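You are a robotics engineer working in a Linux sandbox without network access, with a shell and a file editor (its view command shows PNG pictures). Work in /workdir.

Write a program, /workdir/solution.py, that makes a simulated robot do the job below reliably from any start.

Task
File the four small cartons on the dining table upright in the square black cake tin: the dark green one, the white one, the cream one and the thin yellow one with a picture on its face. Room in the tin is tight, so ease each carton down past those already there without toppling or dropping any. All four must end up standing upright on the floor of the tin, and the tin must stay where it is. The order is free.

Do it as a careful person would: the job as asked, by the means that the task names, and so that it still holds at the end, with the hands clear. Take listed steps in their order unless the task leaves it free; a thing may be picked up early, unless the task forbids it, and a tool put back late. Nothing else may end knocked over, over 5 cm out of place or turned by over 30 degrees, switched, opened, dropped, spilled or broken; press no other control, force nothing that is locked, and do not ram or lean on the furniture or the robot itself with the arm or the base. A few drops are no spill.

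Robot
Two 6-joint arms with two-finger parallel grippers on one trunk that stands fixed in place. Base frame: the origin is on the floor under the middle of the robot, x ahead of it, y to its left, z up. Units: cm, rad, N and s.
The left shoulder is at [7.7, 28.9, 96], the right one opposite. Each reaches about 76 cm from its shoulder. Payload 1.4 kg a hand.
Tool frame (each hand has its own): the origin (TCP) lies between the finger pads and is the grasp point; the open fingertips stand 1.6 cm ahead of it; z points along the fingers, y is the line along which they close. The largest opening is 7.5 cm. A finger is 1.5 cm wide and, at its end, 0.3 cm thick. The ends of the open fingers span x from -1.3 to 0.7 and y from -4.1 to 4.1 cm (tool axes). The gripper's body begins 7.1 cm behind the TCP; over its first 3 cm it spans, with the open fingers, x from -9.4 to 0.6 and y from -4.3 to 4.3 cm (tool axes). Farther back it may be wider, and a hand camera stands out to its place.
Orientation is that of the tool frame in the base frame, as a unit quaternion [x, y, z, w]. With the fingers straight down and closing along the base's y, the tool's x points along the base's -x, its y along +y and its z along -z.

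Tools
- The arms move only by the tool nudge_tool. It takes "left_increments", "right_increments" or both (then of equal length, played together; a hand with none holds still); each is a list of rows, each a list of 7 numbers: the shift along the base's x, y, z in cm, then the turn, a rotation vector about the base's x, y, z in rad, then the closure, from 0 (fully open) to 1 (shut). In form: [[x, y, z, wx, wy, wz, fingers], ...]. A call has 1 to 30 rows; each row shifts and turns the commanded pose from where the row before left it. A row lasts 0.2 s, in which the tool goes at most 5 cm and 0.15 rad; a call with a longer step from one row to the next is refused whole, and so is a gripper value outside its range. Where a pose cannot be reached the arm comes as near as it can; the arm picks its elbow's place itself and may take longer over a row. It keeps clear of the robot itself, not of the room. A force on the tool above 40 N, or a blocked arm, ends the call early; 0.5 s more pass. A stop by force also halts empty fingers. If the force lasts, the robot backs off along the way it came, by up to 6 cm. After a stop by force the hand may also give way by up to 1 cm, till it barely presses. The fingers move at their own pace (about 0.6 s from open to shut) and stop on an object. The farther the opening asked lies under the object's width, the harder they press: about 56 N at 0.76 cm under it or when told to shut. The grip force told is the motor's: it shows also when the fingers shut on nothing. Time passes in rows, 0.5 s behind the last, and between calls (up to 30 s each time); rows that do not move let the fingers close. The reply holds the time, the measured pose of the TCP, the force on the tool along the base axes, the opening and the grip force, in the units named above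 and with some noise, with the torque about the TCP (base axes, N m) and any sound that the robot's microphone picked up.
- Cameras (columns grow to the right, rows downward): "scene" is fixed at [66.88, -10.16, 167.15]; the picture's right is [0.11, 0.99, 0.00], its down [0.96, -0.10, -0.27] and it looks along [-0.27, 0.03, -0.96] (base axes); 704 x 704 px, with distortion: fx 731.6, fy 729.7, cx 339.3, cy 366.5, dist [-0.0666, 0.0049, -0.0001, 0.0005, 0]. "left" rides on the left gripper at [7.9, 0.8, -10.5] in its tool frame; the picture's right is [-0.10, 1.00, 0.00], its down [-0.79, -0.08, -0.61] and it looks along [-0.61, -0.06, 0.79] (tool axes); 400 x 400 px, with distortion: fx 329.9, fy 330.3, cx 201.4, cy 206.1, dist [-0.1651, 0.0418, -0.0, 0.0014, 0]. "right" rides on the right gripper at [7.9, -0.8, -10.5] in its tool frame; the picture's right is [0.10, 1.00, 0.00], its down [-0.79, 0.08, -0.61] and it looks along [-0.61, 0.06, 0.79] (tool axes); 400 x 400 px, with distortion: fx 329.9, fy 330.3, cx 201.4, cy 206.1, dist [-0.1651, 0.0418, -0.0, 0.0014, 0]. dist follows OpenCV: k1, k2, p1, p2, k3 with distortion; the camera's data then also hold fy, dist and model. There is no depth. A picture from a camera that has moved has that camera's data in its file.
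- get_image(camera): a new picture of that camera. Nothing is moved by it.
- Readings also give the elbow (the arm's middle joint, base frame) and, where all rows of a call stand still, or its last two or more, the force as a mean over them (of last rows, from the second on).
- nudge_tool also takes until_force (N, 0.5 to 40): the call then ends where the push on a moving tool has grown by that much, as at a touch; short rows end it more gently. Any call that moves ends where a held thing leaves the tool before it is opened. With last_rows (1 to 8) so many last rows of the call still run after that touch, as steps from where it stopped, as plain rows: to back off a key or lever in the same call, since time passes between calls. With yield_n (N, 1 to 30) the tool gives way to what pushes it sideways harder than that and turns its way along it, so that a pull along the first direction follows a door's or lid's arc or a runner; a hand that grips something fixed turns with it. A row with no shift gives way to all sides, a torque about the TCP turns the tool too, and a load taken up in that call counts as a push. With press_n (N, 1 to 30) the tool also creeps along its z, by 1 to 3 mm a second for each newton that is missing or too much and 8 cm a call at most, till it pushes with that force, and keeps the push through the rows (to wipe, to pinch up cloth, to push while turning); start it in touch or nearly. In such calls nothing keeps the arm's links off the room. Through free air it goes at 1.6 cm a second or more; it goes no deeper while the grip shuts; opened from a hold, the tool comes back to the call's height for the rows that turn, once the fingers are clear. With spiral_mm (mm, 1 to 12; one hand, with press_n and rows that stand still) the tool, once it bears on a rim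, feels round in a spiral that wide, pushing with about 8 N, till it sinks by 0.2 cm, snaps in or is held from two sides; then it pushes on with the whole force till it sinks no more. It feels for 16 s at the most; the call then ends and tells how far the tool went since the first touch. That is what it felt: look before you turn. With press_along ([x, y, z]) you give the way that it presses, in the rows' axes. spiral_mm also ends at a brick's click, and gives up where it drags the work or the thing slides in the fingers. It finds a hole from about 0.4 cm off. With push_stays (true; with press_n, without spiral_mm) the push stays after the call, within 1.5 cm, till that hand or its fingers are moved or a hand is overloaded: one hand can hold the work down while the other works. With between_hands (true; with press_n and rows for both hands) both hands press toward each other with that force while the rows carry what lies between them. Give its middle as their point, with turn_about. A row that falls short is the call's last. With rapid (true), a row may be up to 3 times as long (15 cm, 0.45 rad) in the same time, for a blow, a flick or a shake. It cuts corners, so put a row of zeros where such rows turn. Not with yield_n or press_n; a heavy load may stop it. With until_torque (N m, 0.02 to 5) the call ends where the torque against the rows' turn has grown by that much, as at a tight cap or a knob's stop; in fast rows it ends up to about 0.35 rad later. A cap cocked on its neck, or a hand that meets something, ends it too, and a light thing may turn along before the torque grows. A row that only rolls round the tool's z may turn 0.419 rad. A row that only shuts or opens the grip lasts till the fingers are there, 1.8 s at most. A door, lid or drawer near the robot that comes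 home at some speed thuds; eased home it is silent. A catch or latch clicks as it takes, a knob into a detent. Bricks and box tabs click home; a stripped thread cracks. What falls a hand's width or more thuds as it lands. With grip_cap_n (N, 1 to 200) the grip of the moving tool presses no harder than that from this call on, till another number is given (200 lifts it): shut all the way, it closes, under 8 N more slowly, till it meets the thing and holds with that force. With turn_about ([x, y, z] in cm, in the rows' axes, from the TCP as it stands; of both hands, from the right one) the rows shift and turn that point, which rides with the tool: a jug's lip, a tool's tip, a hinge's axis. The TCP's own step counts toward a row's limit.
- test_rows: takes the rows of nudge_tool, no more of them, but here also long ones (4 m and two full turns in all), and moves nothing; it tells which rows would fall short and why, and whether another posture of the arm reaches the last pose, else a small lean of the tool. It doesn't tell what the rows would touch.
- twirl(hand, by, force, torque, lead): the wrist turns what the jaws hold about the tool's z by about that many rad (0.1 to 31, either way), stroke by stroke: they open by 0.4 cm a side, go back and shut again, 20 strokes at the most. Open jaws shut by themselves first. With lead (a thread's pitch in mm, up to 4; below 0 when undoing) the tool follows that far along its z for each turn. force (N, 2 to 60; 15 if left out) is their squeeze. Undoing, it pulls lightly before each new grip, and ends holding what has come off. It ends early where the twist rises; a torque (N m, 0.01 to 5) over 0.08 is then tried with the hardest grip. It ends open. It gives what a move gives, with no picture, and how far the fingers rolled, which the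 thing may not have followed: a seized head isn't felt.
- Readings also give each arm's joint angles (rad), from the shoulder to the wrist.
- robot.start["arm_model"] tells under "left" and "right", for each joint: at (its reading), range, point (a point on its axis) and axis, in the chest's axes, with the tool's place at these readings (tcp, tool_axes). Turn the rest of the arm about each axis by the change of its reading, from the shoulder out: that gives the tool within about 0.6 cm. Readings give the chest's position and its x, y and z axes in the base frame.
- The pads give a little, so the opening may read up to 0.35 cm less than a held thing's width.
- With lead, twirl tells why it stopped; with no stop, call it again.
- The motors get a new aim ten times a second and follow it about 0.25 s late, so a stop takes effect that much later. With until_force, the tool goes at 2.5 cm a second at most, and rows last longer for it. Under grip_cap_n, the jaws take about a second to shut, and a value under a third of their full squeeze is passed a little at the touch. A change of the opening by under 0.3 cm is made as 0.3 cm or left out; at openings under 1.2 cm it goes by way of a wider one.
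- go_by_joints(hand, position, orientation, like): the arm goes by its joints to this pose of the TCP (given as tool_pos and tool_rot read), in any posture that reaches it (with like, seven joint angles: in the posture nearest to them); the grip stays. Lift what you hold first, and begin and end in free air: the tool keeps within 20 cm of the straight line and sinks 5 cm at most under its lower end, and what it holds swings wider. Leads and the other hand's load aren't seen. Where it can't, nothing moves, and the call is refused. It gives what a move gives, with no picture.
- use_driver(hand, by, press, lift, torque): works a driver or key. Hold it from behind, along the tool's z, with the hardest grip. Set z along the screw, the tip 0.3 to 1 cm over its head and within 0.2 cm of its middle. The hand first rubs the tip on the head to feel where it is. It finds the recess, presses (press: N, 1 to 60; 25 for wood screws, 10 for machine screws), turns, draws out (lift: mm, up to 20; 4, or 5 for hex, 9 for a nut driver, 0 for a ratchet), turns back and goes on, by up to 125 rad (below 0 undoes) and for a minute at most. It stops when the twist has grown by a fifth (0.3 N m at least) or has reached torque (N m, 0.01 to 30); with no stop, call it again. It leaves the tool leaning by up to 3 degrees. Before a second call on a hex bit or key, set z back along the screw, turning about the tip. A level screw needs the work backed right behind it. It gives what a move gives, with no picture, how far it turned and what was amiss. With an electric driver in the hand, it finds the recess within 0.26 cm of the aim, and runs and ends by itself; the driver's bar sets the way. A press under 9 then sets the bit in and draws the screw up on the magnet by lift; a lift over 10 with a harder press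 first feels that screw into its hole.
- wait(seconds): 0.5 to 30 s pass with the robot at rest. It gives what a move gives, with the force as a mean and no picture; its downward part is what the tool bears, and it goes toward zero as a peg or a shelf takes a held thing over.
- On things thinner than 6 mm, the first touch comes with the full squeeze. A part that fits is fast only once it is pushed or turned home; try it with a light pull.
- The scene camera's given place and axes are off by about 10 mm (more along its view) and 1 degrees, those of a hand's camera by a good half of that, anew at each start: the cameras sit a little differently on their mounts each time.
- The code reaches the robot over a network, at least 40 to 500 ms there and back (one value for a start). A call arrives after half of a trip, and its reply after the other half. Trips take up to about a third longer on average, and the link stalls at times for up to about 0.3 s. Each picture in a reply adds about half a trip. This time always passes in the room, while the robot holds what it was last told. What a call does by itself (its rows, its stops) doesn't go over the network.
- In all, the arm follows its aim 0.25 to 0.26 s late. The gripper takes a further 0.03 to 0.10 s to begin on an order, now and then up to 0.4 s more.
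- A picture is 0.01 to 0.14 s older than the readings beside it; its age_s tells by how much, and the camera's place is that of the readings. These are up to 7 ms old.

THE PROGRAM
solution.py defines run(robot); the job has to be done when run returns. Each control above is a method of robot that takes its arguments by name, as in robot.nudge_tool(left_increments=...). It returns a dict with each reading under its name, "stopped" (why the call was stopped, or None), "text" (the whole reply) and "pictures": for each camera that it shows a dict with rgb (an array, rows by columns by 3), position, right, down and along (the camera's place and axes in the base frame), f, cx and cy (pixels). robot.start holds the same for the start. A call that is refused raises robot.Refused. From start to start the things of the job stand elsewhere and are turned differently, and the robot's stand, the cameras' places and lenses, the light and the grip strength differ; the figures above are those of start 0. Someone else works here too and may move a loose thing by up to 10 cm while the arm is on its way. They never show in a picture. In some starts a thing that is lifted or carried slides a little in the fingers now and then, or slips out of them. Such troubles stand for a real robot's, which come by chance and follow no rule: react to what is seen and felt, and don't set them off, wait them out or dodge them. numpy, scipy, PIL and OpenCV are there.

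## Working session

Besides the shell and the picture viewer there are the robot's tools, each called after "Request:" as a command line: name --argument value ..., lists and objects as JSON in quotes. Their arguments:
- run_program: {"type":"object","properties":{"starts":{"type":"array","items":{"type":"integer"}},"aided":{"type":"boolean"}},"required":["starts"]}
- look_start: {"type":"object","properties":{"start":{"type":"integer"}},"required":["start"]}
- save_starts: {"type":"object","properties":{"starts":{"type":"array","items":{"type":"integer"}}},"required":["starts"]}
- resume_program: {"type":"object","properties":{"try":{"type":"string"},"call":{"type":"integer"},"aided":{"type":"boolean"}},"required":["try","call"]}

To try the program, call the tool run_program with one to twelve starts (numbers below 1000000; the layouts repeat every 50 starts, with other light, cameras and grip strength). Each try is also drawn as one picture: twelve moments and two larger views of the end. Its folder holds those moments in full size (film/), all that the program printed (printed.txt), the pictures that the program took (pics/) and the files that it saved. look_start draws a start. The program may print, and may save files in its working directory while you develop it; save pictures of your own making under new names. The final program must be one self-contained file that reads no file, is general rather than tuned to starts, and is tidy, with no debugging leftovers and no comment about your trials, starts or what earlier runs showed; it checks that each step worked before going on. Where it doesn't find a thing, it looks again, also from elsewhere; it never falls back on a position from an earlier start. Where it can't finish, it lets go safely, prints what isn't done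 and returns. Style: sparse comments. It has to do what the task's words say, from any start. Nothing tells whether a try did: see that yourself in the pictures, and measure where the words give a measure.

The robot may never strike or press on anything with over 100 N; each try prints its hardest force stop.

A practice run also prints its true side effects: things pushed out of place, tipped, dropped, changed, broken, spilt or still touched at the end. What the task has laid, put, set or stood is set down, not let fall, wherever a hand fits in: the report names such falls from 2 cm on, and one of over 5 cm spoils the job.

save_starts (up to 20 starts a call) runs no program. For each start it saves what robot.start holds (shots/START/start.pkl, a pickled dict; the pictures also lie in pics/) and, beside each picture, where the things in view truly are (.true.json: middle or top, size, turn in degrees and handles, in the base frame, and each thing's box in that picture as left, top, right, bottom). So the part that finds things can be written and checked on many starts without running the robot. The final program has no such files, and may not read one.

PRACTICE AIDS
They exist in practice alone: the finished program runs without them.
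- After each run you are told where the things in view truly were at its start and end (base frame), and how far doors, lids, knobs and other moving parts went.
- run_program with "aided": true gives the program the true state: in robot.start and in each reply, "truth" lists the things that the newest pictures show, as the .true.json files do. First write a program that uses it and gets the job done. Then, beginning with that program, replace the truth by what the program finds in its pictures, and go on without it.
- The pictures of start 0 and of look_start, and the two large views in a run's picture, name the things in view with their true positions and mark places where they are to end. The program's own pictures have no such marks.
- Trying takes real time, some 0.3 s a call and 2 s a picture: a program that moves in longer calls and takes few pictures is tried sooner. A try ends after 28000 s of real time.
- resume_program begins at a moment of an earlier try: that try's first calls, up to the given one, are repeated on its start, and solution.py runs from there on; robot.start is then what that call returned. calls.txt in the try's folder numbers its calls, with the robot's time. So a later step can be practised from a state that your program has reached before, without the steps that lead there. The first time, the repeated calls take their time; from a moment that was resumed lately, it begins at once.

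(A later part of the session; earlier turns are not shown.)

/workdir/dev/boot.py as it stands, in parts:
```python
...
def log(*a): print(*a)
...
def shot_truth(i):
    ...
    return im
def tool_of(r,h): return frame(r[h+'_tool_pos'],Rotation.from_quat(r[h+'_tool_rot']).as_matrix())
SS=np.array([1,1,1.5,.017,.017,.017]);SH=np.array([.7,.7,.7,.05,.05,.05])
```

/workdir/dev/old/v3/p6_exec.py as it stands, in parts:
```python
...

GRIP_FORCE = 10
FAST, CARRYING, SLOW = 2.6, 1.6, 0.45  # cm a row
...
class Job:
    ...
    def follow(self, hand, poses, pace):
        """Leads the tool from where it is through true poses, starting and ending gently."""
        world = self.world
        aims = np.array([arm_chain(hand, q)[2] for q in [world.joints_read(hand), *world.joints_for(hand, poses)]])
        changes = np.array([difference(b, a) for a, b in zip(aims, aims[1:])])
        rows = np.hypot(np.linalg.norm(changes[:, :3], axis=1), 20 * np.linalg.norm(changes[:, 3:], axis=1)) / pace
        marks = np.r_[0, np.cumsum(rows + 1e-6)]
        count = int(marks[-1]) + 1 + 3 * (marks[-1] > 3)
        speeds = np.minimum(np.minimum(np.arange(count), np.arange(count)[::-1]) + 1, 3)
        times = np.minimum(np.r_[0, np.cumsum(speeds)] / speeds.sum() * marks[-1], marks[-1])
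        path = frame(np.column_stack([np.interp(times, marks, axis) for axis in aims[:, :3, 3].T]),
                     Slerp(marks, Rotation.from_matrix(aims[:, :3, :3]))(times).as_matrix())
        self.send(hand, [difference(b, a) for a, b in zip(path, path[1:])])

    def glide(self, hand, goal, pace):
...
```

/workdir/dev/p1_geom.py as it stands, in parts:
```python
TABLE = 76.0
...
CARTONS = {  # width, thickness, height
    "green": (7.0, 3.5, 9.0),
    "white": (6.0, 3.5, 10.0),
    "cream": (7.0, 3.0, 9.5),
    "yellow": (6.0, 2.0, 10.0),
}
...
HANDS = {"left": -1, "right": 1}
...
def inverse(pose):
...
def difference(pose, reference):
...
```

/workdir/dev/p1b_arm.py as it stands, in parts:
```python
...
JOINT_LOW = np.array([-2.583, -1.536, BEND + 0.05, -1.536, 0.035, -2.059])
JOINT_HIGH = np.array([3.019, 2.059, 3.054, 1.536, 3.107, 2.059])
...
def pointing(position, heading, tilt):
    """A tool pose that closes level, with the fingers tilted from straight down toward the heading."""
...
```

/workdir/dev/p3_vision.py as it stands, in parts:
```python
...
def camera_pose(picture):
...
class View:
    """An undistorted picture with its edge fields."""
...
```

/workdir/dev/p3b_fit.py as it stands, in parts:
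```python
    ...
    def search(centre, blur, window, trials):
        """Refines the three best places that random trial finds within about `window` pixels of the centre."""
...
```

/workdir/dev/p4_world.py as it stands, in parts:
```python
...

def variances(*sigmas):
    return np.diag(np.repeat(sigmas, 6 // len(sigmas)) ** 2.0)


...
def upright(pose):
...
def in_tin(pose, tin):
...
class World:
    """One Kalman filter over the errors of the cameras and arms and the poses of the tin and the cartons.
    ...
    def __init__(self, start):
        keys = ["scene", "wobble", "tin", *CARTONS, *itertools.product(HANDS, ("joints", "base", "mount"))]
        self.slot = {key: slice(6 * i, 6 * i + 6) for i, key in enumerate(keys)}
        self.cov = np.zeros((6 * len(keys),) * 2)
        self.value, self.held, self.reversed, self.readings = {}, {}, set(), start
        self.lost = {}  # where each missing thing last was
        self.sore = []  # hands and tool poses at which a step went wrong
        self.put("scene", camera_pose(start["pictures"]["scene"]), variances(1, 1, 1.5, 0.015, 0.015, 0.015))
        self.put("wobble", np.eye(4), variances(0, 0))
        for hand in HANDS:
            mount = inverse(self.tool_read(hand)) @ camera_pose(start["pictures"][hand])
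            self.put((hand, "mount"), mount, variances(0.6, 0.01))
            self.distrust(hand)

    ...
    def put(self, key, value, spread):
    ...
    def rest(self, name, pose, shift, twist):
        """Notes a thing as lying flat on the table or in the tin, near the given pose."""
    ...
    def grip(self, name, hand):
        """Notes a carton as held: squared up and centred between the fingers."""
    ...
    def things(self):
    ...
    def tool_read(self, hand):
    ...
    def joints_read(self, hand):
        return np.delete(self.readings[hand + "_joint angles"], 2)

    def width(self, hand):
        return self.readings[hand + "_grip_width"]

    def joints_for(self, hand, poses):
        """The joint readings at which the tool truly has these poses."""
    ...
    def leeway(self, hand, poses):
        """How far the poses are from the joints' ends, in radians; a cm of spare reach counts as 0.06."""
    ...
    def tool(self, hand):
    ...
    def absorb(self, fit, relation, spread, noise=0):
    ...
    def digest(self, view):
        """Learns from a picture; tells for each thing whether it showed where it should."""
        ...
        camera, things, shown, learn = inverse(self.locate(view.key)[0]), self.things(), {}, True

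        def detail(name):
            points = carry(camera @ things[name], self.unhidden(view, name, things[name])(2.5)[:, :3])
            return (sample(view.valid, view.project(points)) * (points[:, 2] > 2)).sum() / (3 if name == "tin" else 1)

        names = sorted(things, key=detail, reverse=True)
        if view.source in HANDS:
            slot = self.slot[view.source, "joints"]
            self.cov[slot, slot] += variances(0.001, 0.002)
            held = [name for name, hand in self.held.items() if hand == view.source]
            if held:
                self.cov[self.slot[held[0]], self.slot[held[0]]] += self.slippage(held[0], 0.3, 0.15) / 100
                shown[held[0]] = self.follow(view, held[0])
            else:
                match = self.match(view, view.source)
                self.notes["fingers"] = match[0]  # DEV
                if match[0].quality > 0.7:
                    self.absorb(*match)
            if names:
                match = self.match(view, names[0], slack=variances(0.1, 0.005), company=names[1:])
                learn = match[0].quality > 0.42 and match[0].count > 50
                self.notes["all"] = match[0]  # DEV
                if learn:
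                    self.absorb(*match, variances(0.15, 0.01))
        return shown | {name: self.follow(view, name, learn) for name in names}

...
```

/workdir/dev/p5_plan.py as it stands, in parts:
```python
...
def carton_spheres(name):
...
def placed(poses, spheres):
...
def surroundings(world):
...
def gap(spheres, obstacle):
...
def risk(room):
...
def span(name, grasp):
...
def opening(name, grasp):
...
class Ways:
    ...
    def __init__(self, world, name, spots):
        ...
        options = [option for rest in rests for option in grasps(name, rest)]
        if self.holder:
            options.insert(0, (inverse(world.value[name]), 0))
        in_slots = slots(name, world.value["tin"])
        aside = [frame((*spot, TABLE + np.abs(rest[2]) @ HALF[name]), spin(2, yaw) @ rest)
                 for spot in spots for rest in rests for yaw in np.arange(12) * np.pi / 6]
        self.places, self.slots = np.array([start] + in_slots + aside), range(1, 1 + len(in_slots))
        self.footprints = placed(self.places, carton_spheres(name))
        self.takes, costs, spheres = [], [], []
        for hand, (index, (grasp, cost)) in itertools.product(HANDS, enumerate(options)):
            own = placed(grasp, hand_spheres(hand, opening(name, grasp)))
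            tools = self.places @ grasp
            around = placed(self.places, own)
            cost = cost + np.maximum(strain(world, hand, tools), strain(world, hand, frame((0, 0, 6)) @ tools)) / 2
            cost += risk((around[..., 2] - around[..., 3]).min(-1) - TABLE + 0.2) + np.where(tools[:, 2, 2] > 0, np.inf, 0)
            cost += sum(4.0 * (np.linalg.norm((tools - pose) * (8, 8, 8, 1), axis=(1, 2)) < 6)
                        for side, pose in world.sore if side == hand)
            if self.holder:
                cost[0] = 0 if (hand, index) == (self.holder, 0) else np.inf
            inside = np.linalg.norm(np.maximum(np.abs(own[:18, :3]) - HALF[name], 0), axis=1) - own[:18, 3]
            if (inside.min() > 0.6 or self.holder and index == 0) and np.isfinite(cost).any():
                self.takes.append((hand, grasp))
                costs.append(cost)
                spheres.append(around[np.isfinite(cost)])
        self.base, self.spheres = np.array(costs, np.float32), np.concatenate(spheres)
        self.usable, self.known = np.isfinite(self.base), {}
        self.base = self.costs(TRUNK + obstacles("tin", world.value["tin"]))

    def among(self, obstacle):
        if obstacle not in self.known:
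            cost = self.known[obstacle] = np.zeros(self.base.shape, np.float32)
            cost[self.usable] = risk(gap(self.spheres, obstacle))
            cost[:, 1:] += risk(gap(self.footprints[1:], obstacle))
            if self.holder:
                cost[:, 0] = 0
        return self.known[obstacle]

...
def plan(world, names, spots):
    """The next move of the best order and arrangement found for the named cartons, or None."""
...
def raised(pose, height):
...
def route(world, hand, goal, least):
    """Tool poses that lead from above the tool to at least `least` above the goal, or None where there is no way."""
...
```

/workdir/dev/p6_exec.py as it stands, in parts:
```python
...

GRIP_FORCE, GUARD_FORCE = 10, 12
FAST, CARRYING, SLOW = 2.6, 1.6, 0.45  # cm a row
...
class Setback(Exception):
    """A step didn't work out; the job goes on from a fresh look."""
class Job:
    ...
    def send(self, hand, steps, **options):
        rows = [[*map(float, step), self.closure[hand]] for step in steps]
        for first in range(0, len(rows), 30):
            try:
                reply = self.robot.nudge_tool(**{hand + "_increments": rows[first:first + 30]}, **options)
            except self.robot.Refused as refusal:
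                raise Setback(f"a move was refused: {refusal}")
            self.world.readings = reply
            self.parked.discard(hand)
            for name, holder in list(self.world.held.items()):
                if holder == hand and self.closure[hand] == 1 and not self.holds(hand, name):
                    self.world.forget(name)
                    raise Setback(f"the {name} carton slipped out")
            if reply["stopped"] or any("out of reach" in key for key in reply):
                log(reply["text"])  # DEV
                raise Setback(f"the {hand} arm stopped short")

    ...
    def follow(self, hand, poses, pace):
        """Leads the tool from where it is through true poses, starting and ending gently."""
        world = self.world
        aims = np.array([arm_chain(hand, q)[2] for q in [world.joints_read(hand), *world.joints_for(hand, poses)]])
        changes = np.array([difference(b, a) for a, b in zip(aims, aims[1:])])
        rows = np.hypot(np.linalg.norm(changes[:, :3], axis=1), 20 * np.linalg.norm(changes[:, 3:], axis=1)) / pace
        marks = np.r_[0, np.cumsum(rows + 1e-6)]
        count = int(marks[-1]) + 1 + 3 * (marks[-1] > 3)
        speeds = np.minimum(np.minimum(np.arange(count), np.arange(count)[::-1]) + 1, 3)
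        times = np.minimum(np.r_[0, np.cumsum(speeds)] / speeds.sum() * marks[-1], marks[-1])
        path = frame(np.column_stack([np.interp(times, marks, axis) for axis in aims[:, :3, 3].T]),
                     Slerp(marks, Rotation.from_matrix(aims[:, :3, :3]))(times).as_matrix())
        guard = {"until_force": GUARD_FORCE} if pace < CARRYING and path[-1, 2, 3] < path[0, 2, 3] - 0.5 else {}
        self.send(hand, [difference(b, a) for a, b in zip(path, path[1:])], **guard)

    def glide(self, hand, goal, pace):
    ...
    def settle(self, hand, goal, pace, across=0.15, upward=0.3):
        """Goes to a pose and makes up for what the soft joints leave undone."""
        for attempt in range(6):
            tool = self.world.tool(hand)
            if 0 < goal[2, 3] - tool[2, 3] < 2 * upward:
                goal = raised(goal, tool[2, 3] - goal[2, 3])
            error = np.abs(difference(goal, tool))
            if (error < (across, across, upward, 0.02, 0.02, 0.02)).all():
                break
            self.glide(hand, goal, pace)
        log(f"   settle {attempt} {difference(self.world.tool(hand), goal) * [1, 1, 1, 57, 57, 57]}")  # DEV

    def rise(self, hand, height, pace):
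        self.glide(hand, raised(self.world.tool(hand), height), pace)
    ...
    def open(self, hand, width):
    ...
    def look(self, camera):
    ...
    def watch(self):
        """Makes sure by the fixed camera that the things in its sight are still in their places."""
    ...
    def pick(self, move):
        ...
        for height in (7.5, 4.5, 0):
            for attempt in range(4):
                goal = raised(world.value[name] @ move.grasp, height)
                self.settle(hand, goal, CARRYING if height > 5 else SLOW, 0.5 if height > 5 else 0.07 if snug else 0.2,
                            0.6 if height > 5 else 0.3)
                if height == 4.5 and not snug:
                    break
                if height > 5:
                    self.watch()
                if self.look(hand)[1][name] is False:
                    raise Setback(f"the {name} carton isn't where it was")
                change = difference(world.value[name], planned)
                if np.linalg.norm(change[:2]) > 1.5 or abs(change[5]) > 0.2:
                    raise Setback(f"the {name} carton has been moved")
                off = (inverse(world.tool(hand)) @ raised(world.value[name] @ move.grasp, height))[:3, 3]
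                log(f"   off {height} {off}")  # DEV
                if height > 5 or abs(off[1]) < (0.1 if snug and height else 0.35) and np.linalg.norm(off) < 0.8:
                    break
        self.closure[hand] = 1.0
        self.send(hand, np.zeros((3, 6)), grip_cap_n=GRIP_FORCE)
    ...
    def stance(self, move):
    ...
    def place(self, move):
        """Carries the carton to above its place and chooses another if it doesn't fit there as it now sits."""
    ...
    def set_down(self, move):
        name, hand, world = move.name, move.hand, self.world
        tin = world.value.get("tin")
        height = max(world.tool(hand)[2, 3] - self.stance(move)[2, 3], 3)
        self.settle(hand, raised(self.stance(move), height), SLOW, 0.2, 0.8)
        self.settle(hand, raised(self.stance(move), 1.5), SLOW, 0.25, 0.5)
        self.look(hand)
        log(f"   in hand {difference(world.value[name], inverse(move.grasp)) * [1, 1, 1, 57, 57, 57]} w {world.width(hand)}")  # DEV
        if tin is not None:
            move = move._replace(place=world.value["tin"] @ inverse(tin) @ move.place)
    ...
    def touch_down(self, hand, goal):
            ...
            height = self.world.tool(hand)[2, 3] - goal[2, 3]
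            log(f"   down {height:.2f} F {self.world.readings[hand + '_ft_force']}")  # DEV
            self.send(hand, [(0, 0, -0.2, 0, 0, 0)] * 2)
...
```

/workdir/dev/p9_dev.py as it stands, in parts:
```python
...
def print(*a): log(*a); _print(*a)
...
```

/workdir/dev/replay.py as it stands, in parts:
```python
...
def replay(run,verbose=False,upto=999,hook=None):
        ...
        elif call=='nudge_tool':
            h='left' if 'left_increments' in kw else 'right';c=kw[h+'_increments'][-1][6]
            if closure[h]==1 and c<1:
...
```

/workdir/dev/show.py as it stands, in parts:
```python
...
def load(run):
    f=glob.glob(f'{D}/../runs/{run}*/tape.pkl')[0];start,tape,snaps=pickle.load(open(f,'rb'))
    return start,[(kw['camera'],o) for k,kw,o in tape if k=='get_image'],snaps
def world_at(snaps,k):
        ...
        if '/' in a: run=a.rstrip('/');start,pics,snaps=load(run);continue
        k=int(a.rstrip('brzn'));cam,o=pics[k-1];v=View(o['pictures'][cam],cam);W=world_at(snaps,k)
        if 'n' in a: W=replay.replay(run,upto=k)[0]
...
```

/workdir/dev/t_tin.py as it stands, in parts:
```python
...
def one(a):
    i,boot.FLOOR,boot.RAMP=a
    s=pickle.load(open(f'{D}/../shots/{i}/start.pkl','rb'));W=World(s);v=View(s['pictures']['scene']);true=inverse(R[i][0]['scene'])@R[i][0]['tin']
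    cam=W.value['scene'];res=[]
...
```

View /workdir/view/a.png

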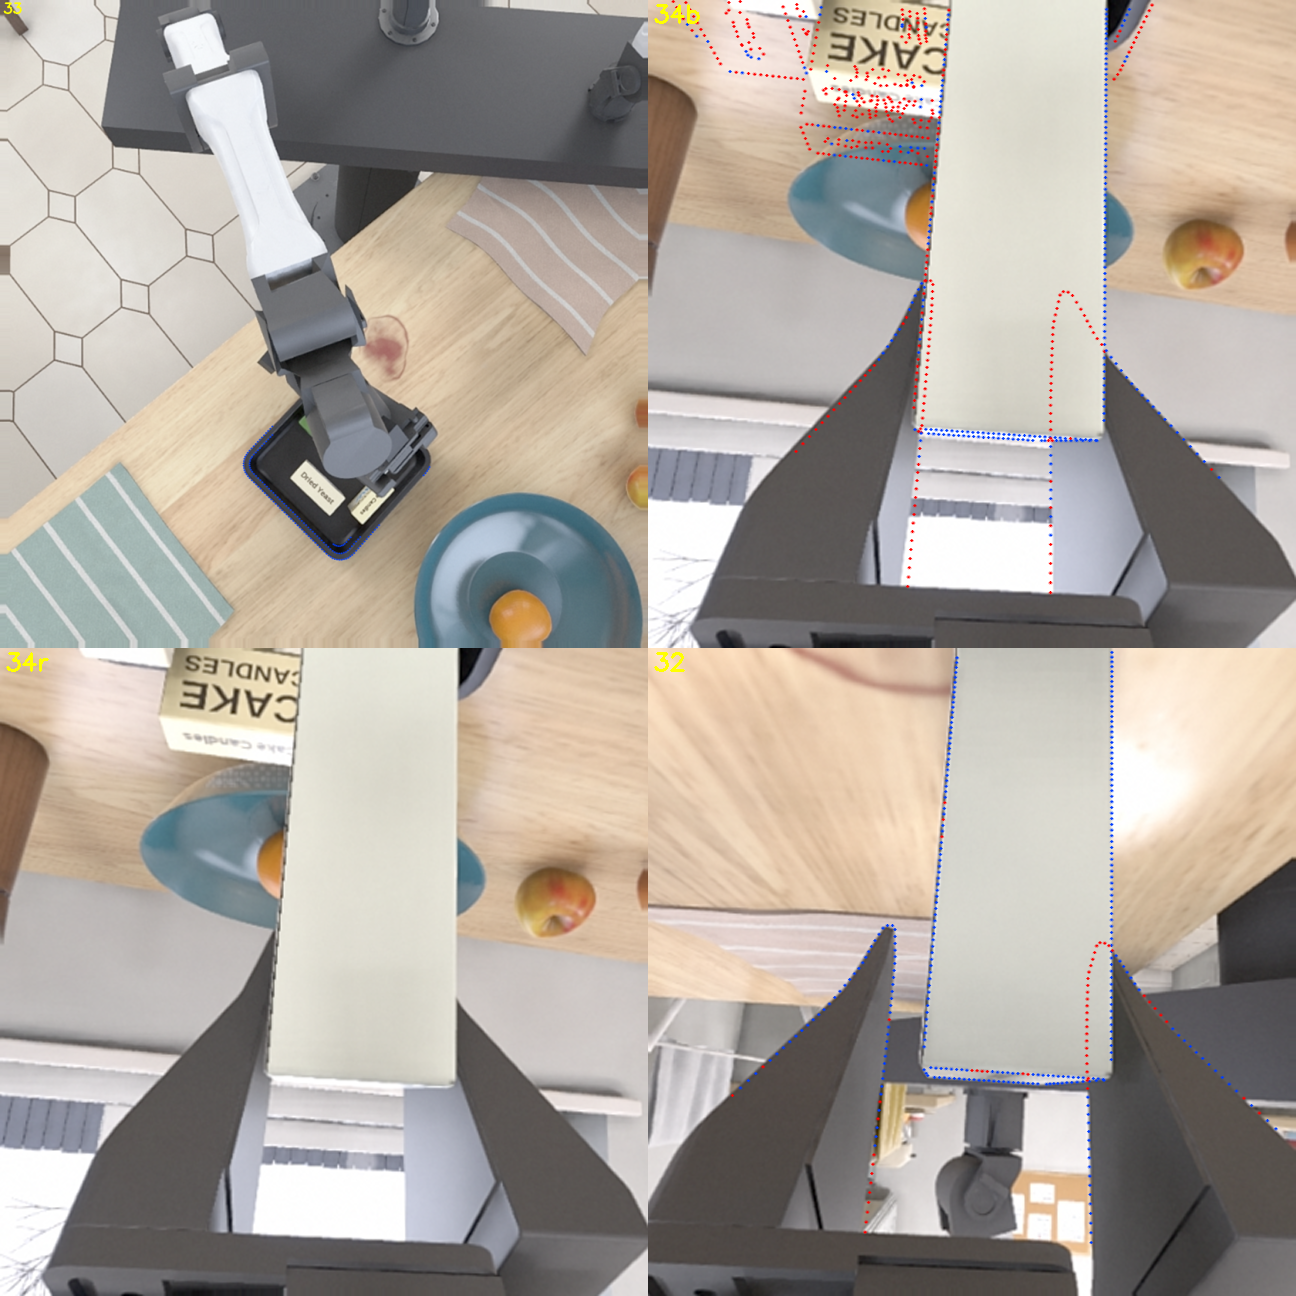

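```bash
cd /workdir/dev; export OMP_NUM_THREADS=1 OPENBLAS_NUM_THREADS=1; cat > /tmp/z.py <<'E'
import sys;sys.path.insert(0,'/workdir/dev')
from show import *
start,tape,snaps=pickle.load(open('/workdir/runs/011_start62/tape.pkl','rb'));k=0
for call,kw,o in tape:
    k+=call=='get_image'
    if 28<=k<=37:
        if call=='nudge_tool':
            h='left' if 'left_increments' in kw else 'right';R=np.array(kw[h+'_increments'])
            if h=='right' and 31<=k<=35: print('  move',len(R),R[:,:6].sum(0),'t',o['t'],o[h+'_tool_pos'],np.delete(o[h+'_joint angles'],2),o[h+'_ft_force'])
        elif kw['camera']=='right':
            W=world_at(snaps,k);print(k,'t',o['t'],o['pictures']['right'].get('age_s'),np.delete(o['right_joint angles'],2),'offs',W.value['right','joints']*57,'sd',np.sqrt(np.diag(W.cov)[W.slot['right','joints']])*57)
W=world_at(snaps,34);st,pics,_=load('011_start62');v=View(pics[33][1]['pictures']['right'],'right')
W.put("wobble", np.eye(4), variances(0.05, 0.002))
s=W.slot['right','joints'];W.cov[s,s]+=variances(0.02,0.05);b=W.value['right','joints'].copy();T=W.tool('right')
W.digest(v);print({n:(round(float(f.quality),2),f.count) for n,f in W.notes.items()},(W.value['right','joints']-b)*57,difference(W.tool('right'),T)*[1,1,1,57,57,57])
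print(JOINT_LOW,JOINT_HIGH)
E
python3 /tmp/z.py
```

```text
Traceback (most recent call last):
  File "/tmp/z.py", line 11, in <module>
    W=world_at(snaps,k);print(k,'t',o['t'],o['pictures']['right'].get('age_s'),np.delete(o['right_joint angles'],2),'offs',W.value['right','joints']*57,'sd',np.sqrt(np.diag(W.cov)[W.slot['right','joints']])*57)
                                    ~^^^^^
KeyError: 't'
```

```bash
cd /workdir/dev; export OMP_NUM_THREADS=1 OPENBLAS_NUM_THREADS=1; sed -i "s/print(k,'t',o\['t'\],o\['pictures'\]\['right'\].get('age_s'),np.delete(o\['right_joint angles'\],2)/print(k,list(o),o['pictures']['right'].get('age_s'),W.joints_read('right')/" /tmp/z.py; cat >> /tmp/z.py <<'E'
p=pics[33][1]['pictures']['right'];print('camera pose vs last reading',difference(inverse(W.tool_read('right'))@camera_pose(p),inverse(World(st).tool_read('right'))@camera_pose(st['pictures']['right']))*[1,1,1,57,57,57])
E
python3 /tmp/z.py
```

```text
31 ['stopped', 'text', 'taken', 'pictures'] 0.042 [ 0.63  0.77  1.06  1.42  0.91 -1.71] offs [-0.1   0.54 -0.16 -2.29 -1.55  0.44] sd [0.54 0.35 0.43 0.36 0.28 0.33]
  move 10 [-0.12 -0.02 -3.08 -0.    0.01  0.  ] t 228.1 [37.27, 1.31, 88.57] [ 0.63  0.79  1.14  1.33  0.9  -1.71] [1.1, 0.4, 2.2]
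  move 1 [-0.07 -0.01 -0.4   0.    0.   -0.  ] t 229.0 [37.18, 1.28, 88.07] [ 0.63  0.79  1.16  1.31  0.9  -1.71] [0.6, 0.1, 1.5]
  move 13 [ 0.07 -0.01 -4.37  0.    0.   -0.  ] t 232.2 [37.22, 1.34, 83.76] [ 0.63  0.84  1.24  1.18  0.9  -1.71] [-0.7, -0.4, 1.2]
32 ['stopped', 'text', 'taken', 'pictures'] 0.019 [ 0.63  0.84  1.24  1.18  0.9  -1.71] offs [-0.12  0.69 -0.25 -2.5  -1.5   0.41] sd [0.53 0.33 0.4  0.34 0.24 0.3 ]
  move 3 [0. 0. 0. 0. 0. 0.] t 235.2 [37.18, 1.43, 83.63] [ 0.63  0.84  1.24  1.18  0.89 -1.71] [-0.2, -0.1, 1.4]
  move 9 [-0.01 -0.01  2.5   0.    0.    0.  ] t 237.6 [36.77, 1.11, 84.87] [ 0.63  0.84  1.21  1.25  0.89 -1.71] [0.2, -1.4, -2.7]
  move 3 [-0.01 -0.02  4.31  0.    0.    0.  ] t 238.9 [36.9, 1.1, 89.2] [ 0.63  0.81  1.08  1.41  0.89 -1.72] [-6.0, -3.3, -2.6]
  move 27 [21.29 -3.77  5.68 -0.03 -0.07 -1.4 ] t 245.0 [57.94, -2.58, 95.24] [ 0.44  1.07  0.38  1.1   1.3  -0.39] [2.5, 0.5, 0.9]
34 ['stopped', 'text', 'taken', 'pictures'] 0.033 [ 0.44  1.07  0.38  1.1   1.3  -0.39] offs [-0.14  0.66 -0.34 -2.5  -1.38  0.38] sd [0.53 0.33 0.38 0.35 0.24 0.32]
  move 20 [-20.94  -0.02  -4.65   0.01   0.02   0.66] t 251.3 [37.53, -2.73, 90.83] [ 0.58  0.34  1.77  0.64  1.04 -0.86] [4.0, 1.5, -0.2]
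37 ['stopped', 'text', 'taken', 'pictures'] 0.039 [ 0.58  0.34  1.77  0.64  1.04 -0.86] offs [-0.13  0.65 -0.33 -2.5  -1.38  0.43] sd [0.53 0.33 0.39 0.36 0.27 0.33]
{'white': (0.87, 216), 'all': (0.92, 219), 'yellow': (0.94, 185)} [ 0.21 -0.8  -0.49 -1.18  0.03 -0.14] [ 0.41  0.42  1.34  0.97 -2.33  0.31]
[-2.58 -1.54  0.29 -1.54  0.04 -2.06] [3.02 2.06 3.05 1.54 3.11 2.06]
camera pose vs last reading [-0.06 -0.07  0.19  0.12 -0.33 -0.12]
```

```bash
cd /workdir/dev; export OMP_NUM_THREADS=1 OPENBLAS_NUM_THREADS=1; cat > /tmp/z.py <<'E'
import sys,re;sys.path.insert(0,'/workdir/dev')
from boot import *
D_=[]
for f in sorted(glob.glob('/workdir/runs/01[01]*/tape.pkl')):
    start,tape=pickle.load(open(f,'rb'))[:2];W=World(start);M={h:W.value[h,'mount'] for h in HANDS}
    for call,kw,o in tape:
        if call=='nudge_tool': W.readings=o
        elif kw['camera'] in HANDS:
            h=kw['camera'];d=difference(camera_pose(o['pictures'][h])@inverse(M[h]),W.tool_read(h));D_.append([np.linalg.norm(d[:3]),57*np.linalg.norm(d[3:])])
print(len(D_),np.percentile(D_,[10,50,75,90,99,100],axis=0).T)
A=[]
for f in sorted(glob.glob('/workdir/runs/01[01]*/log.txt')):
    for l in open(f):
        m=re.search(r'look (left|right) #(\d+).* a(-?\d+)/(\d+)\(([\d.]+),(\d+)\)',l)
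        if m:
            A.append(list(map(float,m.groups()[2:])))
            if A[-1][0]<60: print(f[14:25],l[:150].strip())
A=np.array(A);print(len(A),np.percentile(A,[1,10,50,75,90,99],axis=0).T)
E
python3 /tmp/z.py
```

```text
375 [[0.02 0.05 0.07 0.09 0.18 0.46]
 [0.05 0.11 0.14 0.17 0.26 0.72]]
010_start54 look right #33 t=308 c79/388(0.1,1) a59/366(0.1,0) y64/138(0.1,0) t57/225(0.0,0)
010_start54 look right #34 t=322 f81/124(0.0,0) a59/837(0.2,0) c71/406(0.1,1) y69/163(0.1,0) t48/201(0.0,0)! w67/31(0.0,0) g59/25(0.0,0)
010_start56 look right #24 t=258 c71/189(0.1,1) a0/0(0.0,0)
010_start61 look left #26 t=286 c87/177(0.1,1) a0/0(0.0,0)
011_start59 look left #22 t=153 f68/115(0.0,0) a56/773(0.1,1) y84/169(0.2,0) t43/379(0.2,0)! c80/130(0.2,0) w91/93(0.1,0)
011_start61 look right #50 t=351 c80/188(0.1,0) a0/0(0.0,0)
011_start62 look right #34 t=245 w87/216(0.2,1) a13/326(0.2,0) y12/224(0.1,0)! c3/78(0.1,0)! t42/30(0.1,0)
011_start62 look right #37 t=251 w82/213(0.1,0) a0/0(0.0,0)
011_start62 look right #38 t=258 w82/213(0.0,0) a0/0(0.0,0)
011_start62 look left #44 t=307 w77/170(0.3,1) a0/0(0.0,0)
011_start64 look left #16 t=96 w90/179(0.0,0) a56/186(0.3,0) t63/164(0.1,0)
011_start64 look left #17 t=102 w90/153(0.0,0) a59/221(0.2,0) t59/220(0.1,0)
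011_start64 look right #37 t=185 y72/164(0.0,0) a0/2(0.0,0)
011_start64 look right #47 t=242 g72/284(0.1,1) a0/0(0.0,0)
375 [[  0.    69.4   78.    84.    88.    94.  ]
 [  0.   150.8  410.   667.5  804.   996.54]
 [  0.     0.1    0.2    0.4    1.2    2.88]
 [  0.     0.     0.     1.     2.     6.  ]]
```

```bash
cd /workdir/dev; export OMP_NUM_THREADS=1 OPENBLAS_NUM_THREADS=1; grep -E "^MOVE|Looking" ../runs/011_start52/log.txt; cat > /tmp/z.py <<'E'
import sys;sys.path.insert(0,'/workdir/dev')
from show import *
start,pics,snaps=load('011_start52');W=world_at(snaps,62);W.sore=[]
print({n:(inverse(W.value['tin'])@p)[:3,3] for n,p in W.things().items()},W.value['tin'][:3,3])
spots=[np.array(x) for x in[(38,10),(45,-3),(55,-15)]]
m=plan(W,['white'],spots);print(plan.last,m.hand,m.place[:3,3]);goal=m.place@inverse(W.value['white'])
print('goal',goal[:3,3],'z axis',goal[:3,2],[ (h,round(float(W.leeway(m.hand,raised(goal,h))),3)) for h in range(0,16,2)])
print([ (h,W.joints_for(m.hand,raised(goal,h))) for h in (0,6,12)])
print(route(W,m.hand,goal,3) is None)
E
python3 /tmp/z.py
```

```text
MOVE green left tilt 60 span 3.5 to [3.83 4.   4.9 ] cost 3.9
MOVE green left tilt 60 span 3.5 to [ 3.83 -0.    4.9 ] cost 3.8
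Looking again, as the left arm stopped short.
MOVE green left tilt 60 span 3.5 to [0.  0.  4.9] cost 4.7
Looking again, as the left arm stopped short.
MOVE green left tilt 60 span 3.5 to [-4.    5.75  4.9 ] cost 5.2
MOVE cream right tilt 60 span 3.0 to [ 0.   -6.    5.15] cost 4.7
MOVE cream right tilt 50 span 3.0 to [ 4.   -4.    5.15] cost 3.8
Looking again, as the right arm stopped short.
MOVE cream right tilt 50 span 3.0 to [-4.   -6.    5.15] cost 5.3
MOVE yellow left tilt 50 span 2.0 to [-4.5 -0.   5.4] cost 4.2
Looking again, as the left arm stopped short.
MOVE yellow left tilt 52 span 2.0 to [4.33 4.5  5.4 ] cost 3.8
MOVE white left tilt 40 span 3.5 to [-3.83  0.    5.4 ] cost 2.9
Looking again, as the left hand has no clear way.
MOVE white left tilt 40 span 3.5 to [-3.83  0.    5.4 ] cost 7.0
Looking again, as the left hand has no clear way.
MOVE white left tilt 40 span 3.5 to [-3.83 -0.    5.4 ] cost 11.0
Looking again, as the left hand has no clear way.
MOVE white left tilt 40 span 3.5 to [-17.82  15.62   5.  ] cost 14.4
MOVE white right tilt 50 span 6.0 to [ 1.92 -4.5   5.4 ] cost 11.4
Looking again, as the right hand has no clear way.
MOVE white right tilt 50 span 6.0 to [ 1.92 -4.5   5.4 ] cost 12.9
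Looking again, as the right hand has no clear way.
MOVE white right tilt 50 span 6.0 to [-17.77  15.71   4.99] cost 16.6
MOVE white left tilt 40 span 3.5 to [-3.83 -0.    5.4 ] cost 14.8
Looking again, as the left hand has no clear way.
MOVE white left tilt 40 span 3.5 to [-3.83 -0.    5.4 ] cost 18.9
Looking again, as the left hand has no clear way.
MOVE white left tilt 40 span 3.5 to [-17.84  15.67   4.98] cost 22.4
MOVE white right tilt 50 span 6.0 to [ 1.92 -4.5   5.4 ] cost 19.4
Looking again, as the right hand has no clear way.
{'tin': array([0., 0., 0.]), 'green': array([-3.7 ,  5.27,  4.9 ]), 'cream': array([-3.72, -6.16,  5.16]), 'yellow': array([4.73, 4.36, 5.42])} [61.31  5.19 75.99]
(np.float32(2.918027), (('white', 34),)) left [57.85  3.54 81.39]
goal [57.83  3.6  84.02] z axis [ 0.28 -0.58 -0.76] [(0, 0.15), (2, 0.123), (4, 0.092), (6, 0.057), (8, 0.017), (10, -0.029), (12, -0.074), (14, -0.126)]
[(0, array([ 0.38,  1.04,  0.92,  0.7 ,  1.11, -0.6 ])), (6, array([ 0.38,  1.03,  0.7 ,  0.93,  1.11, -0.6 ])), (12, array([ 0.38,  1.13,  0.26,  1.27,  1.11, -0.6 ]))]
True
```

```bash
cd /workdir/dev; export OMP_NUM_THREADS=1 OPENBLAS_NUM_THREADS=1
cat > /tmp/z.py <<'E'
import sys;sys.path.insert(0,'/workdir/dev')
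from boot import *
rows=[]
for f in sorted(glob.glob('/workdir/runs/0[01][071]*/tape.pkl')):
    start,tape=pickle.load(open(f,'rb'))[:2];prev=start;pd=np.zeros(3)
    for call,kw,o in tape:
        if call=='nudge_tool':
            h='left' if 'left_increments' in kw else 'right';R=np.array(kw[h+'_increments']);d=R[:,:3].sum(0)
            got=np.array(o[h+'_tool_pos'])-prev[h+'_tool_pos']
            if d[2]<-0.2 and np.hypot(d[0],d[1])<1.5 and not o['stopped'] and abs(d[0])+abs(d[1])>0: rows.append([-d[2],got[2]-d[2],pd[2]<-0.3])
            prev=o;pd=d
rows=np.array(rows);print(len(rows))
for again in(0,1):
  for lo,hi in((0,.6),(.6,1.2),(1.2,2),(2,3.5),(3.5,5),(5,9),(9,20)):
    A=rows[(rows[:,0]>lo)&(rows[:,0]<=hi)&(rows[:,2]==again)]
    if len(A): print(again,lo,hi,len(A),np.percentile(A[:,1],[50,90,100]))
E
python3 /tmp/z.py; cat t_plan.py
```

```text
542
0 0 0.6 7 [-0.    0.76  1.09]
0 0.6 1.2 14 [0.44 0.61 0.87]
0 1.2 2 39 [0.46 0.77 1.16]
0 2 3.5 51 [0.48 1.12 1.47]
0 3.5 5 13 [0.11 0.38 1.83]
0 5 9 45 [0.62 1.63 2.1 ]
0 9 20 22 [0.63 1.69 2.08]
1 0 0.6 71 [-0.1   0.1   0.29]
1 0.6 1.2 95 [-0.02  0.38  0.62]
1 1.2 2 58 [0.28 0.45 1.1 ]
1 2 3.5 53 [0.05 0.6  0.93]
1 3.5 5 72 [0.06 0.25 0.83]
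1 5 9 2 [0.4  0.52 0.55]
from boot import *
import sys
def mkworld(i):
    s=pickle.load(open(f'../shots/{i}/start.pkl','rb'));W=World(s);P=shot_truth(i)
    W.rest('tin',P['tin'],.1,.01)
    for n in CARTONS: W.rest(n,P[n],.1,.01)
    return W,P
def desc(W,m):
    T=m.place@m.grasp;tin=W.value['tin'];tilt=np.degrees(np.arctan2(T[2,0]*-1,-T[2,2]))
    return f"{m.name[0]}{m.hand[0].upper()}{tilt:.0f}{'W' if span(m.name,m.grasp)>5 else ''}{'' if in_tin(m.place,tin) else '*'}"
if __name__=='__main__':
  for i in range(int(sys.argv[1]),40,2):
    W,P=mkworld(i);spots=[P[n][:2,3]+k*(P['tin'][:2,3]-P[n][:2,3]) for n in CARTONS for k in(.1,.35)]
    out=[];t=time.time();c0=None
    for k in range(8):
        names=[n for n in CARTONS if not in_tin(W.value[n],W.value['tin'])]
        if not names: break
        m=plan(W,names,spots)
        if m is None: out.append('STUCK');break
        if c0 is None: c0=plan.last[0];t0=time.time()-t
        out.append(desc(W,m));W.rest(m.name,m.place,.1,.01)
    print(f'{i:2d} {c0:5.1f} {t0:.1f}s tin',P['tin'][:2,3].round(),' '.join(out),flush=True)
```

```bash
cd /workdir/dev; export OMP_NUM_THREADS=1 OPENBLAS_NUM_THREADS=1; python3 - <<'E'
def sub(f,a,b):
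    s=open(f).read();assert s.count(a)==1,(f,a,s.count(a));open(f,'w').write(s.replace(a,b))
f='p6_exec.py'
sub(f,'GRIP_FORCE, GUARD_FORCE = 10, 12','GRIP_FORCE = 10')
sub(f,'''        guard = {"until_force": GUARD_FORCE} if pace < CARRYING and path[-1, 2, 3] < path[0, 2, 3] - 0.5 else {}
        self.send(hand, [difference(b, a) for a, b in zip(path, path[1:])], **guard)
''','''        self.send(hand, [difference(b, a) for a, b in zip(path, path[1:])])
''')
sub(f,'''            self.glide(hand, goal, pace)
        log(f"   settle''','''            self.glide(hand, goal, pace)
            if self.world.tool(hand)[2, 3] - goal[2, 3] > (1.5 if attempt else 2 + 0.1 * error[2]):
                raise Setback(f"something is under the {hand} hand")
        log(f"   settle''')
sub(f,'''        height = max(world.tool(hand)[2, 3] - self.stance(move)[2, 3], 3)
        self.settle(hand, raised(self.stance(move), height), SLOW, 0.2, 0.8)
        self.settle(hand, raised(self.stance(move), 1.5), SLOW, 0.25, 0.5)
''','''        height = max(world.tool(hand)[2, 3] - self.stance(move)[2, 3], 3)
        while height > 3 and world.leeway(hand, raised(self.stance(move), height)) < 0.01:
            height -= 0.2
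        self.settle(hand, raised(self.stance(move), height), SLOW, 0.2, 0.8)
        self.settle(hand, raised(self.stance(move), 1.5), 0.8, 0.25, 0.5)
''')
sub(f,'''            self.watch()
            self.look(move.hand)
''','''            self.watch()
            self.look(move.hand)
            if world.astray:
                raise Setback(f"the {move.hand} camera doesn't see things where they should be")
''')
f='p4_world.py'
sub(f,'''        self.sore = []  # hands and tool poses at which a step went wrong
''','''        self.sore = []  # hands and tool poses at which a step went wrong
        self.astray = False  # whether the last picture of a hand's camera belied what is known
        self.posture = {hand: self.joints_read(hand) for hand in HANDS}
''')
sub(f,'''            slot = self.slot[view.source, "joints"]
            self.cov[slot, slot] += variances(0.001, 0.002)
''','''            slot, posture = self.slot[view.source, "joints"], self.joints_read(view.source)
            drift = 1 + DRIFT * np.linalg.norm(posture - self.posture[view.source])
            self.cov[slot, slot] += variances(0.001, 0.002) * drift ** 2
            self.posture[view.source], self.astray = posture, False
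''')
sub(f,'''            if names:
                match = self.match(view, names[0], slack=variances(0.1, 0.005), company=names[1:])
                learn = match[0].quality > 0.42 and match[0].count > 50
                self.notes["all"] = match[0]  # DEV
                if learn:
                    self.absorb(*match, variances(0.15, 0.01))
''','''            for least in (0.42, 0.57) if names else ():
                match = self.match(view, names[0], slack=variances(0.1, 0.005), company=names[1:])
                learn = match[0].quality > least and match[0].count > 50
                self.astray = match[0].quality < 0.33 and match[0].count > 80
                self.notes["all"] = match[0]  # DEV
                if learn:
                    self.absorb(*match, variances(0.15, 0.01))
                if learn or match[0].count <= 50:
                    break
                self.cov[slot, slot] += variances(0.012, 0.025)
''')
sub(f,'''def variances(''','''DRIFT = float(__import__("os").environ.get("DRIFT", 2))


def variances(''')
f='p5_plan.py'
sub(f,'''        self.takes, costs, spheres = [], [], []
''','''        self.takes, costs, spheres, cramped = [], [], [], []
''')
sub(f,'''                spheres.append(around[np.isfinite(cost)])
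        self.base, self.spheres = np.array(costs, np.float32), np.concatenate(spheres)
''','''                spheres.append(around[np.isfinite(cost)])
                cramped.append(world.leeway(hand, raised(tools, 11.5)) < 0.02)
        self.base, self.spheres, self.cramped = np.array(costs, np.float32), np.concatenate(spheres), np.array(cramped)
''')
sub(f,'''            cost[:, 1:] += risk(gap(self.footprints[1:], obstacle))
''','''            room = gap(self.footprints, obstacle)
            cost[:, 1:] += risk(room[1:])
            if obstacle[5] > TABLE + 8:  # there must be reach enough to lift the carton over a neighbour
                cost += 3.0 * self.cramped * (room < 5)
''')
sub(f,'sum(4.0 * (np.linalg','sum(6.0 * (np.linalg')
E
R="007_start51 007_start53 007_start58 007_start66 007_start73 010_start54 010_start56 010_start57 010_start60 010_start61 010_start63"
for d in 0 2 5; do echo DRIFT $d; DRIFT=$d python3 replay.py $R | grep -v "^   " | cut -c1-150; done
```

```text
DRIFT 0
007_start51 held xy rms 0.12 max 0.24@7 z 0.15 yaw 1 | free xy rms 0.17 max 0.29@2 z 0.08 yaw 1 missed 
007_start53 held xy rms 0.10 max 0.17@18 z 0.15 yaw 1 | free xy rms 0.10 max 0.24@8 z 0.07 yaw 1 missed 
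007_start58 held xy rms 0.18 max 0.42@24 z 0.13 yaw 1 | free xy rms 0.13 max 0.32@8 z 0.06 yaw 1 missed 25t
007_start66 held xy rms 0.12 max 0.20@25 z 0.11 yaw 1 | free xy rms 0.12 max 0.21@1 z 0.06 yaw 2 missed 
007_start73 held xy rms 0.33 max 0.56@8 z 0.62 yaw 0 | free xy rms 0.13 max 0.28@20 z 0.06 yaw 1 missed 
010_start54 held xy rms 0.17 max 0.45@7 z 0.33 yaw 0 | free xy rms 0.09 max 0.20@19 z 0.08 yaw 1 missed 34t
010_start56 held xy rms 0.16 max 0.28@16 z 0.30 yaw 1 | free xy rms 0.09 max 0.22@19 z 0.06 yaw 1 missed 
010_start57 held xy rms 0.26 max 0.51@7 z 0.26 yaw 1 | free xy rms 0.18 max 0.34@6 z 0.08 yaw 1 missed 
010_start60 held xy rms 0.17 max 0.27@7 z 0.40 yaw 1 | free xy rms 0.12 max 0.18@3 z 0.07 yaw 1 missed 
010_start61 held xy rms 0.23 max 0.39@7 z 0.28 yaw 1 | free xy rms 0.11 max 0.24@13 z 0.12 yaw 1 missed 
010_start63 held xy rms 0.21 max 0.38@14 z 0.52 yaw 1 | free xy rms 0.15 max 0.30@1 z 0.07 yaw 1 missed 
DRIFT 2
007_start51 held xy rms 0.13 max 0.26@7 z 0.15 yaw 1 | free xy rms 0.16 max 0.29@1 z 0.08 yaw 1 missed 
007_start53 held xy rms 0.11 max 0.16@19 z 0.14 yaw 1 | free xy rms 0.10 max 0.24@8 z 0.07 yaw 1 missed 
007_start58 held xy rms 0.16 max 0.37@24 z 0.18 yaw 1 | free xy rms 0.13 max 0.31@8 z 0.06 yaw 1 missed 25t
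007_start66 held xy rms 0.13 max 0.19@25 z 0.13 yaw 1 | free xy rms 0.12 max 0.21@1 z 0.06 yaw 2 missed 
007_start73 held xy rms 0.30 max 0.53@7 z 0.42 yaw 1 | free xy rms 0.11 max 0.25@9 z 0.06 yaw 1 missed 
010_start54 held xy rms 0.19 max 0.56@7 z 0.35 yaw 0 | free xy rms 0.09 max 0.19@19 z 0.08 yaw 1 missed 34t
010_start56 held xy rms 0.19 max 0.50@16 z 0.45 yaw 1 | free xy rms 0.09 max 0.23@19 z 0.06 yaw 1 missed 
010_start57 held xy rms 0.25 max 0.49@7 z 0.20 yaw 1 | free xy rms 0.19 max 0.35@9 z 0.07 yaw 1 missed 
010_start60 held xy rms 0.18 max 0.28@7 z 0.35 yaw 1 | free xy rms 0.12 max 0.19@19 z 0.07 yaw 1 missed 
010_start61 held xy rms 0.17 max 0.34@7 z 0.35 yaw 1 | free xy rms 0.11 max 0.23@13 z 0.12 yaw 1 missed 
010_start63 held xy rms 0.24 max 0.43@30 z 0.55 yaw 1 | free xy rms 0.14 max 0.30@1 z 0.07 yaw 1 missed 
DRIFT 5
007_start51 held xy rms 0.14 max 0.27@7 z 0.16 yaw 1 | free xy rms 0.16 max 0.29@2 z 0.08 yaw 1 missed 
007_start53 held xy rms 0.12 max 0.21@19 z 0.13 yaw 1 | free xy rms 0.10 max 0.28@8 z 0.07 yaw 1 missed 
007_start58 held xy rms 0.20 max 0.36@24 z 0.37 yaw 1 | free xy rms 0.14 max 0.55@8 z 0.06 yaw 1 missed 25t
007_start66 held xy rms 0.13 max 0.21@9 z 0.15 yaw 1 | free xy rms 0.12 max 0.21@1 z 0.06 yaw 2 missed 
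007_start73 held xy rms 0.29 max 0.52@8 z 0.57 yaw 1 | free xy rms 0.11 max 0.29@9 z 0.06 yaw 1 missed 23t
010_start54 held xy rms 0.24 max 0.59@7 z 0.39 yaw 1 | free xy rms 0.10 max 0.20@19 z 0.08 yaw 1 missed 34t
010_start56 held xy rms 0.21 max 0.54@16 z 0.50 yaw 1 | free xy rms 0.09 max 0.27@19 z 0.06 yaw 1 missed 
010_start57 held xy rms 0.27 max 0.47@7 z 0.22 yaw 2 | free xy rms 0.19 max 0.34@11 z 0.07 yaw 1 missed 
010_start60 held xy rms 0.21 max 0.35@7 z 0.37 yaw 1 | free xy rms 0.12 max 0.20@19 z 0.07 yaw 1 missed 
010_start61 held xy rms 0.20 max 0.33@7 z 0.38 yaw 1 | free xy rms 0.11 max 0.24@28 z 0.11 yaw 1 missed 
010_start63 held xy rms 0.25 max 0.46@7 z 0.57 yaw 1 | free xy rms 0.14 max 0.30@1 z 0.08 yaw 1 missed 
```

```bash
cd /workdir/dev; export OMP_NUM_THREADS=1 OPENBLAS_NUM_THREADS=1; python3 - <<'E'
def sub(f,a,b):
    s=open(f).read();assert s.count(a)==1,(f,a,s.count(a));open(f,'w').write(s.replace(a,b))
f='p4_world.py'
sub(f,'''        self.posture = {hand: self.joints_read(hand) for hand in HANDS}
''','')
sub(f,'''            slot, posture = self.slot[view.source, "joints"], self.joints_read(view.source)
            drift = 1 + DRIFT * np.linalg.norm(posture - self.posture[view.source])
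            self.cov[slot, slot] += variances(0.001, 0.002) * drift ** 2
            self.posture[view.source], self.astray = posture, False
''','''            slot, self.astray = self.slot[view.source, "joints"], False
            self.cov[slot, slot] += variances(0.0015, 0.003)
''')
sub(f,'''DRIFT = float(__import__("os").environ.get("DRIFT", 2))


''','')
E
python3 show.py 011_start62 34
cat > t_plan.py <<'E'
from boot import *
import sys
def mkworld(i):
    s=pickle.load(open(f'{D}/../shots/{i}/start.pkl','rb'));W=World(s);P=shot_truth(i);W.readings=dict(s)
    W.rest('tin',P['tin'],.1,.01)
    for n in CARTONS: W.rest(n,P[n],.1,.01)
    return W,P
def desc(W,m):
    T=m.place@m.grasp;tin=W.value['tin'];tilt=np.degrees(np.arctan2(T[2,0]*-1,-T[2,2]))
    return f"{m.name[0]}{m.hand[0].upper()}{tilt:.0f}{'W' if span(m.name,m.grasp)>5 else ''}{'' if in_tin(m.place,tin) else '*'}"
def goto(W,h,T,w):
    W.readings[h+'_joint angles']=np.insert(W.joints_for(h,T),2,0);W.readings[h+'_grip_width']=w
def simulate(W,spots,n=8):
    out=[];c0=None
    for h in HANDS: goto(W,h,pointing((30,-44*HANDS[h],102),-.5*HANDS[h],.5),7.5)
    for k in range(n):
        names=[n for n in CARTONS if n in W.value and not(in_tin(W.value[n],W.value['tin']) and upright(W.value[n]))]
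        if not names: break
        m=plan(W,names,spots)
        if m is None: out.append('STUCK');break
        if c0 is None: c0=plan.last[0]
        d=desc(W,m);T=W.value[m.name]@m.grasp
        if route(W,m.hand,T,7.5) is None: d+='!NOWAY-pick'
        goto(W,m.hand,T,span(m.name,m.grasp));W.grip(m.name,m.hand);goto(W,m.hand,raised(T,2.5),span(m.name,m.grasp))
        r=route(W,m.hand,m.place@m.grasp,3)
        if r is None: d+='!NOWAY-place'
        else:
            room=min(gap(placed(r@W.value[m.name],carton_spheres(m.name)),b).min() for b in surroundings(W))
            if room<0.9: d+=f'({room:.1f})'
        goto(W,m.hand,raised(m.place@m.grasp,5.5),opening(m.name,m.grasp));W.rest(m.name,m.place,.1,.01);out.append(d)
    return c0 or 0,out
def one(i):
    W,P=mkworld(i);spots=[P[n][:2,3]+k*(P['tin'][:2,3]-P[n][:2,3]) for n in CARTONS for k in(.1,.35)]
    c0,out=simulate(W,spots);return f"{i:2d} {c0:5.1f} tin {P['tin'][:2,3].round()} "+' '.join(out)
if __name__=='__main__':
    import multiprocessing as mp
    with mp.Pool(2) as p:
        for s in p.imap(one,range(40)): print(s,flush=True)
E
python3 t_plan.py
```

```text
34 right {'white': (0.87, 216), 'all': (0.92, 219), 'yellow': (0.94, 185)} []
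 0   3.3 tin [59. -3.] wL50 yL40 cR30 gR50
 1   3.0 tin [54.  8.] yL20 wL40 gR40 cR40
 2   3.2 tin [60.  5.] gL50 cR50 yL40 wL40
 3   6.0 tin [64.  5.] yL30 wL50 gR60 cR60
 4  10.2 tin [58.  6.] wL40 gR50 yL30 cR40W
 5   2.6 tin [55. 16.] yL30 wL40 gR50 cL40
 6   6.8 tin [68. -3.] gR60 yL70 cR50 wR50
 7   3.3 tin [58. 15.] gL40 yL50 cR50 wL30
 8  12.1 tin [68.  8.] yL60 gR60 wL50 cR60W
 9   2.6 tin [57. 12.] gL40 wL30 cR50 yL30
10   3.3 tin [57.  7.] yL40 wL50 gR60 cR50
11  12.6 tin [50. 11.] wL30 gR40W cL70 yL30
12   3.5 tin [61. -5.] yL60 cR50 gL40 wR40
13   2.6 tin [52.  7.] yL40 wL30 gR40 cR30
14   4.0 tin [63.  0.] gL50 yL40 cR60 wL40
15   5.2 tin [61.  9.] wL50 yL40 cR70 gR50
16   9.9 tin [56.  4.] gL40 cR40W yL30 wL30
17   2.7 tin [49. 14.] yL20 gR40 wL30 cR50
18  11.8 tin [62.  1.] yL60 wR50 gR60 cR60W
19   2.7 tin [54.  4.] yL30 gL30 cR40 wL30
20   3.2 tin [60. -6.] cR50 yR40 wL50 gR30
21   4.5 tin [63.  2.] wL60 yL60 gR40 cR50
22   3.2 tin [58.  2.] cR50 gL50 wL30 yR40
23   8.0 tin [71. -3.] yR60 gR60 cR60 wR50
24   2.8 tin [54.  7.] yL20 cR50 wL30 gL30
25   4.1 tin [62. 10.] wL60 yL40 gL40 cR50
26   3.3 tin [59. 15.] wL50 yL30 gR60 cR60
27   5.0 tin [62.  5.] cR70 wL50 gR50 yR50
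28   2.1 tin [47.  9.] yL30 wL30 gR40 cR30
29   8.4 tin [68.  3.] yL60 cR60 gR60 wR50
30  10.1 tin [58.  1.] yL40 gR60 wL30 cR40W
31   5.4 tin [65.  7.] yL60 wL50 gL50 cR50
32   4.8 tin [61.  3.] gL50 yR60 cR70 wL40
33   5.9 tin [68. -3.] cR60 wL60 yL60 gL50
34   9.7 tin [57.  2.] wL50 gL40 cR40W yR40
35  10.8 tin [60. 10.] yL50 wL40 cR50 gR60W
36   3.5 tin [58.  6.] yL50 wL40 gL40 cR40
37  10.0 tin [56.  7.] yL50 wL40 gR50 cR60W
38   2.7 tin [57. 12.] wL40 yL30 gR50 cR50
39   4.8 tin [63.  2.] gL50 yL40 cR50!NOWAY-pick wR70
```

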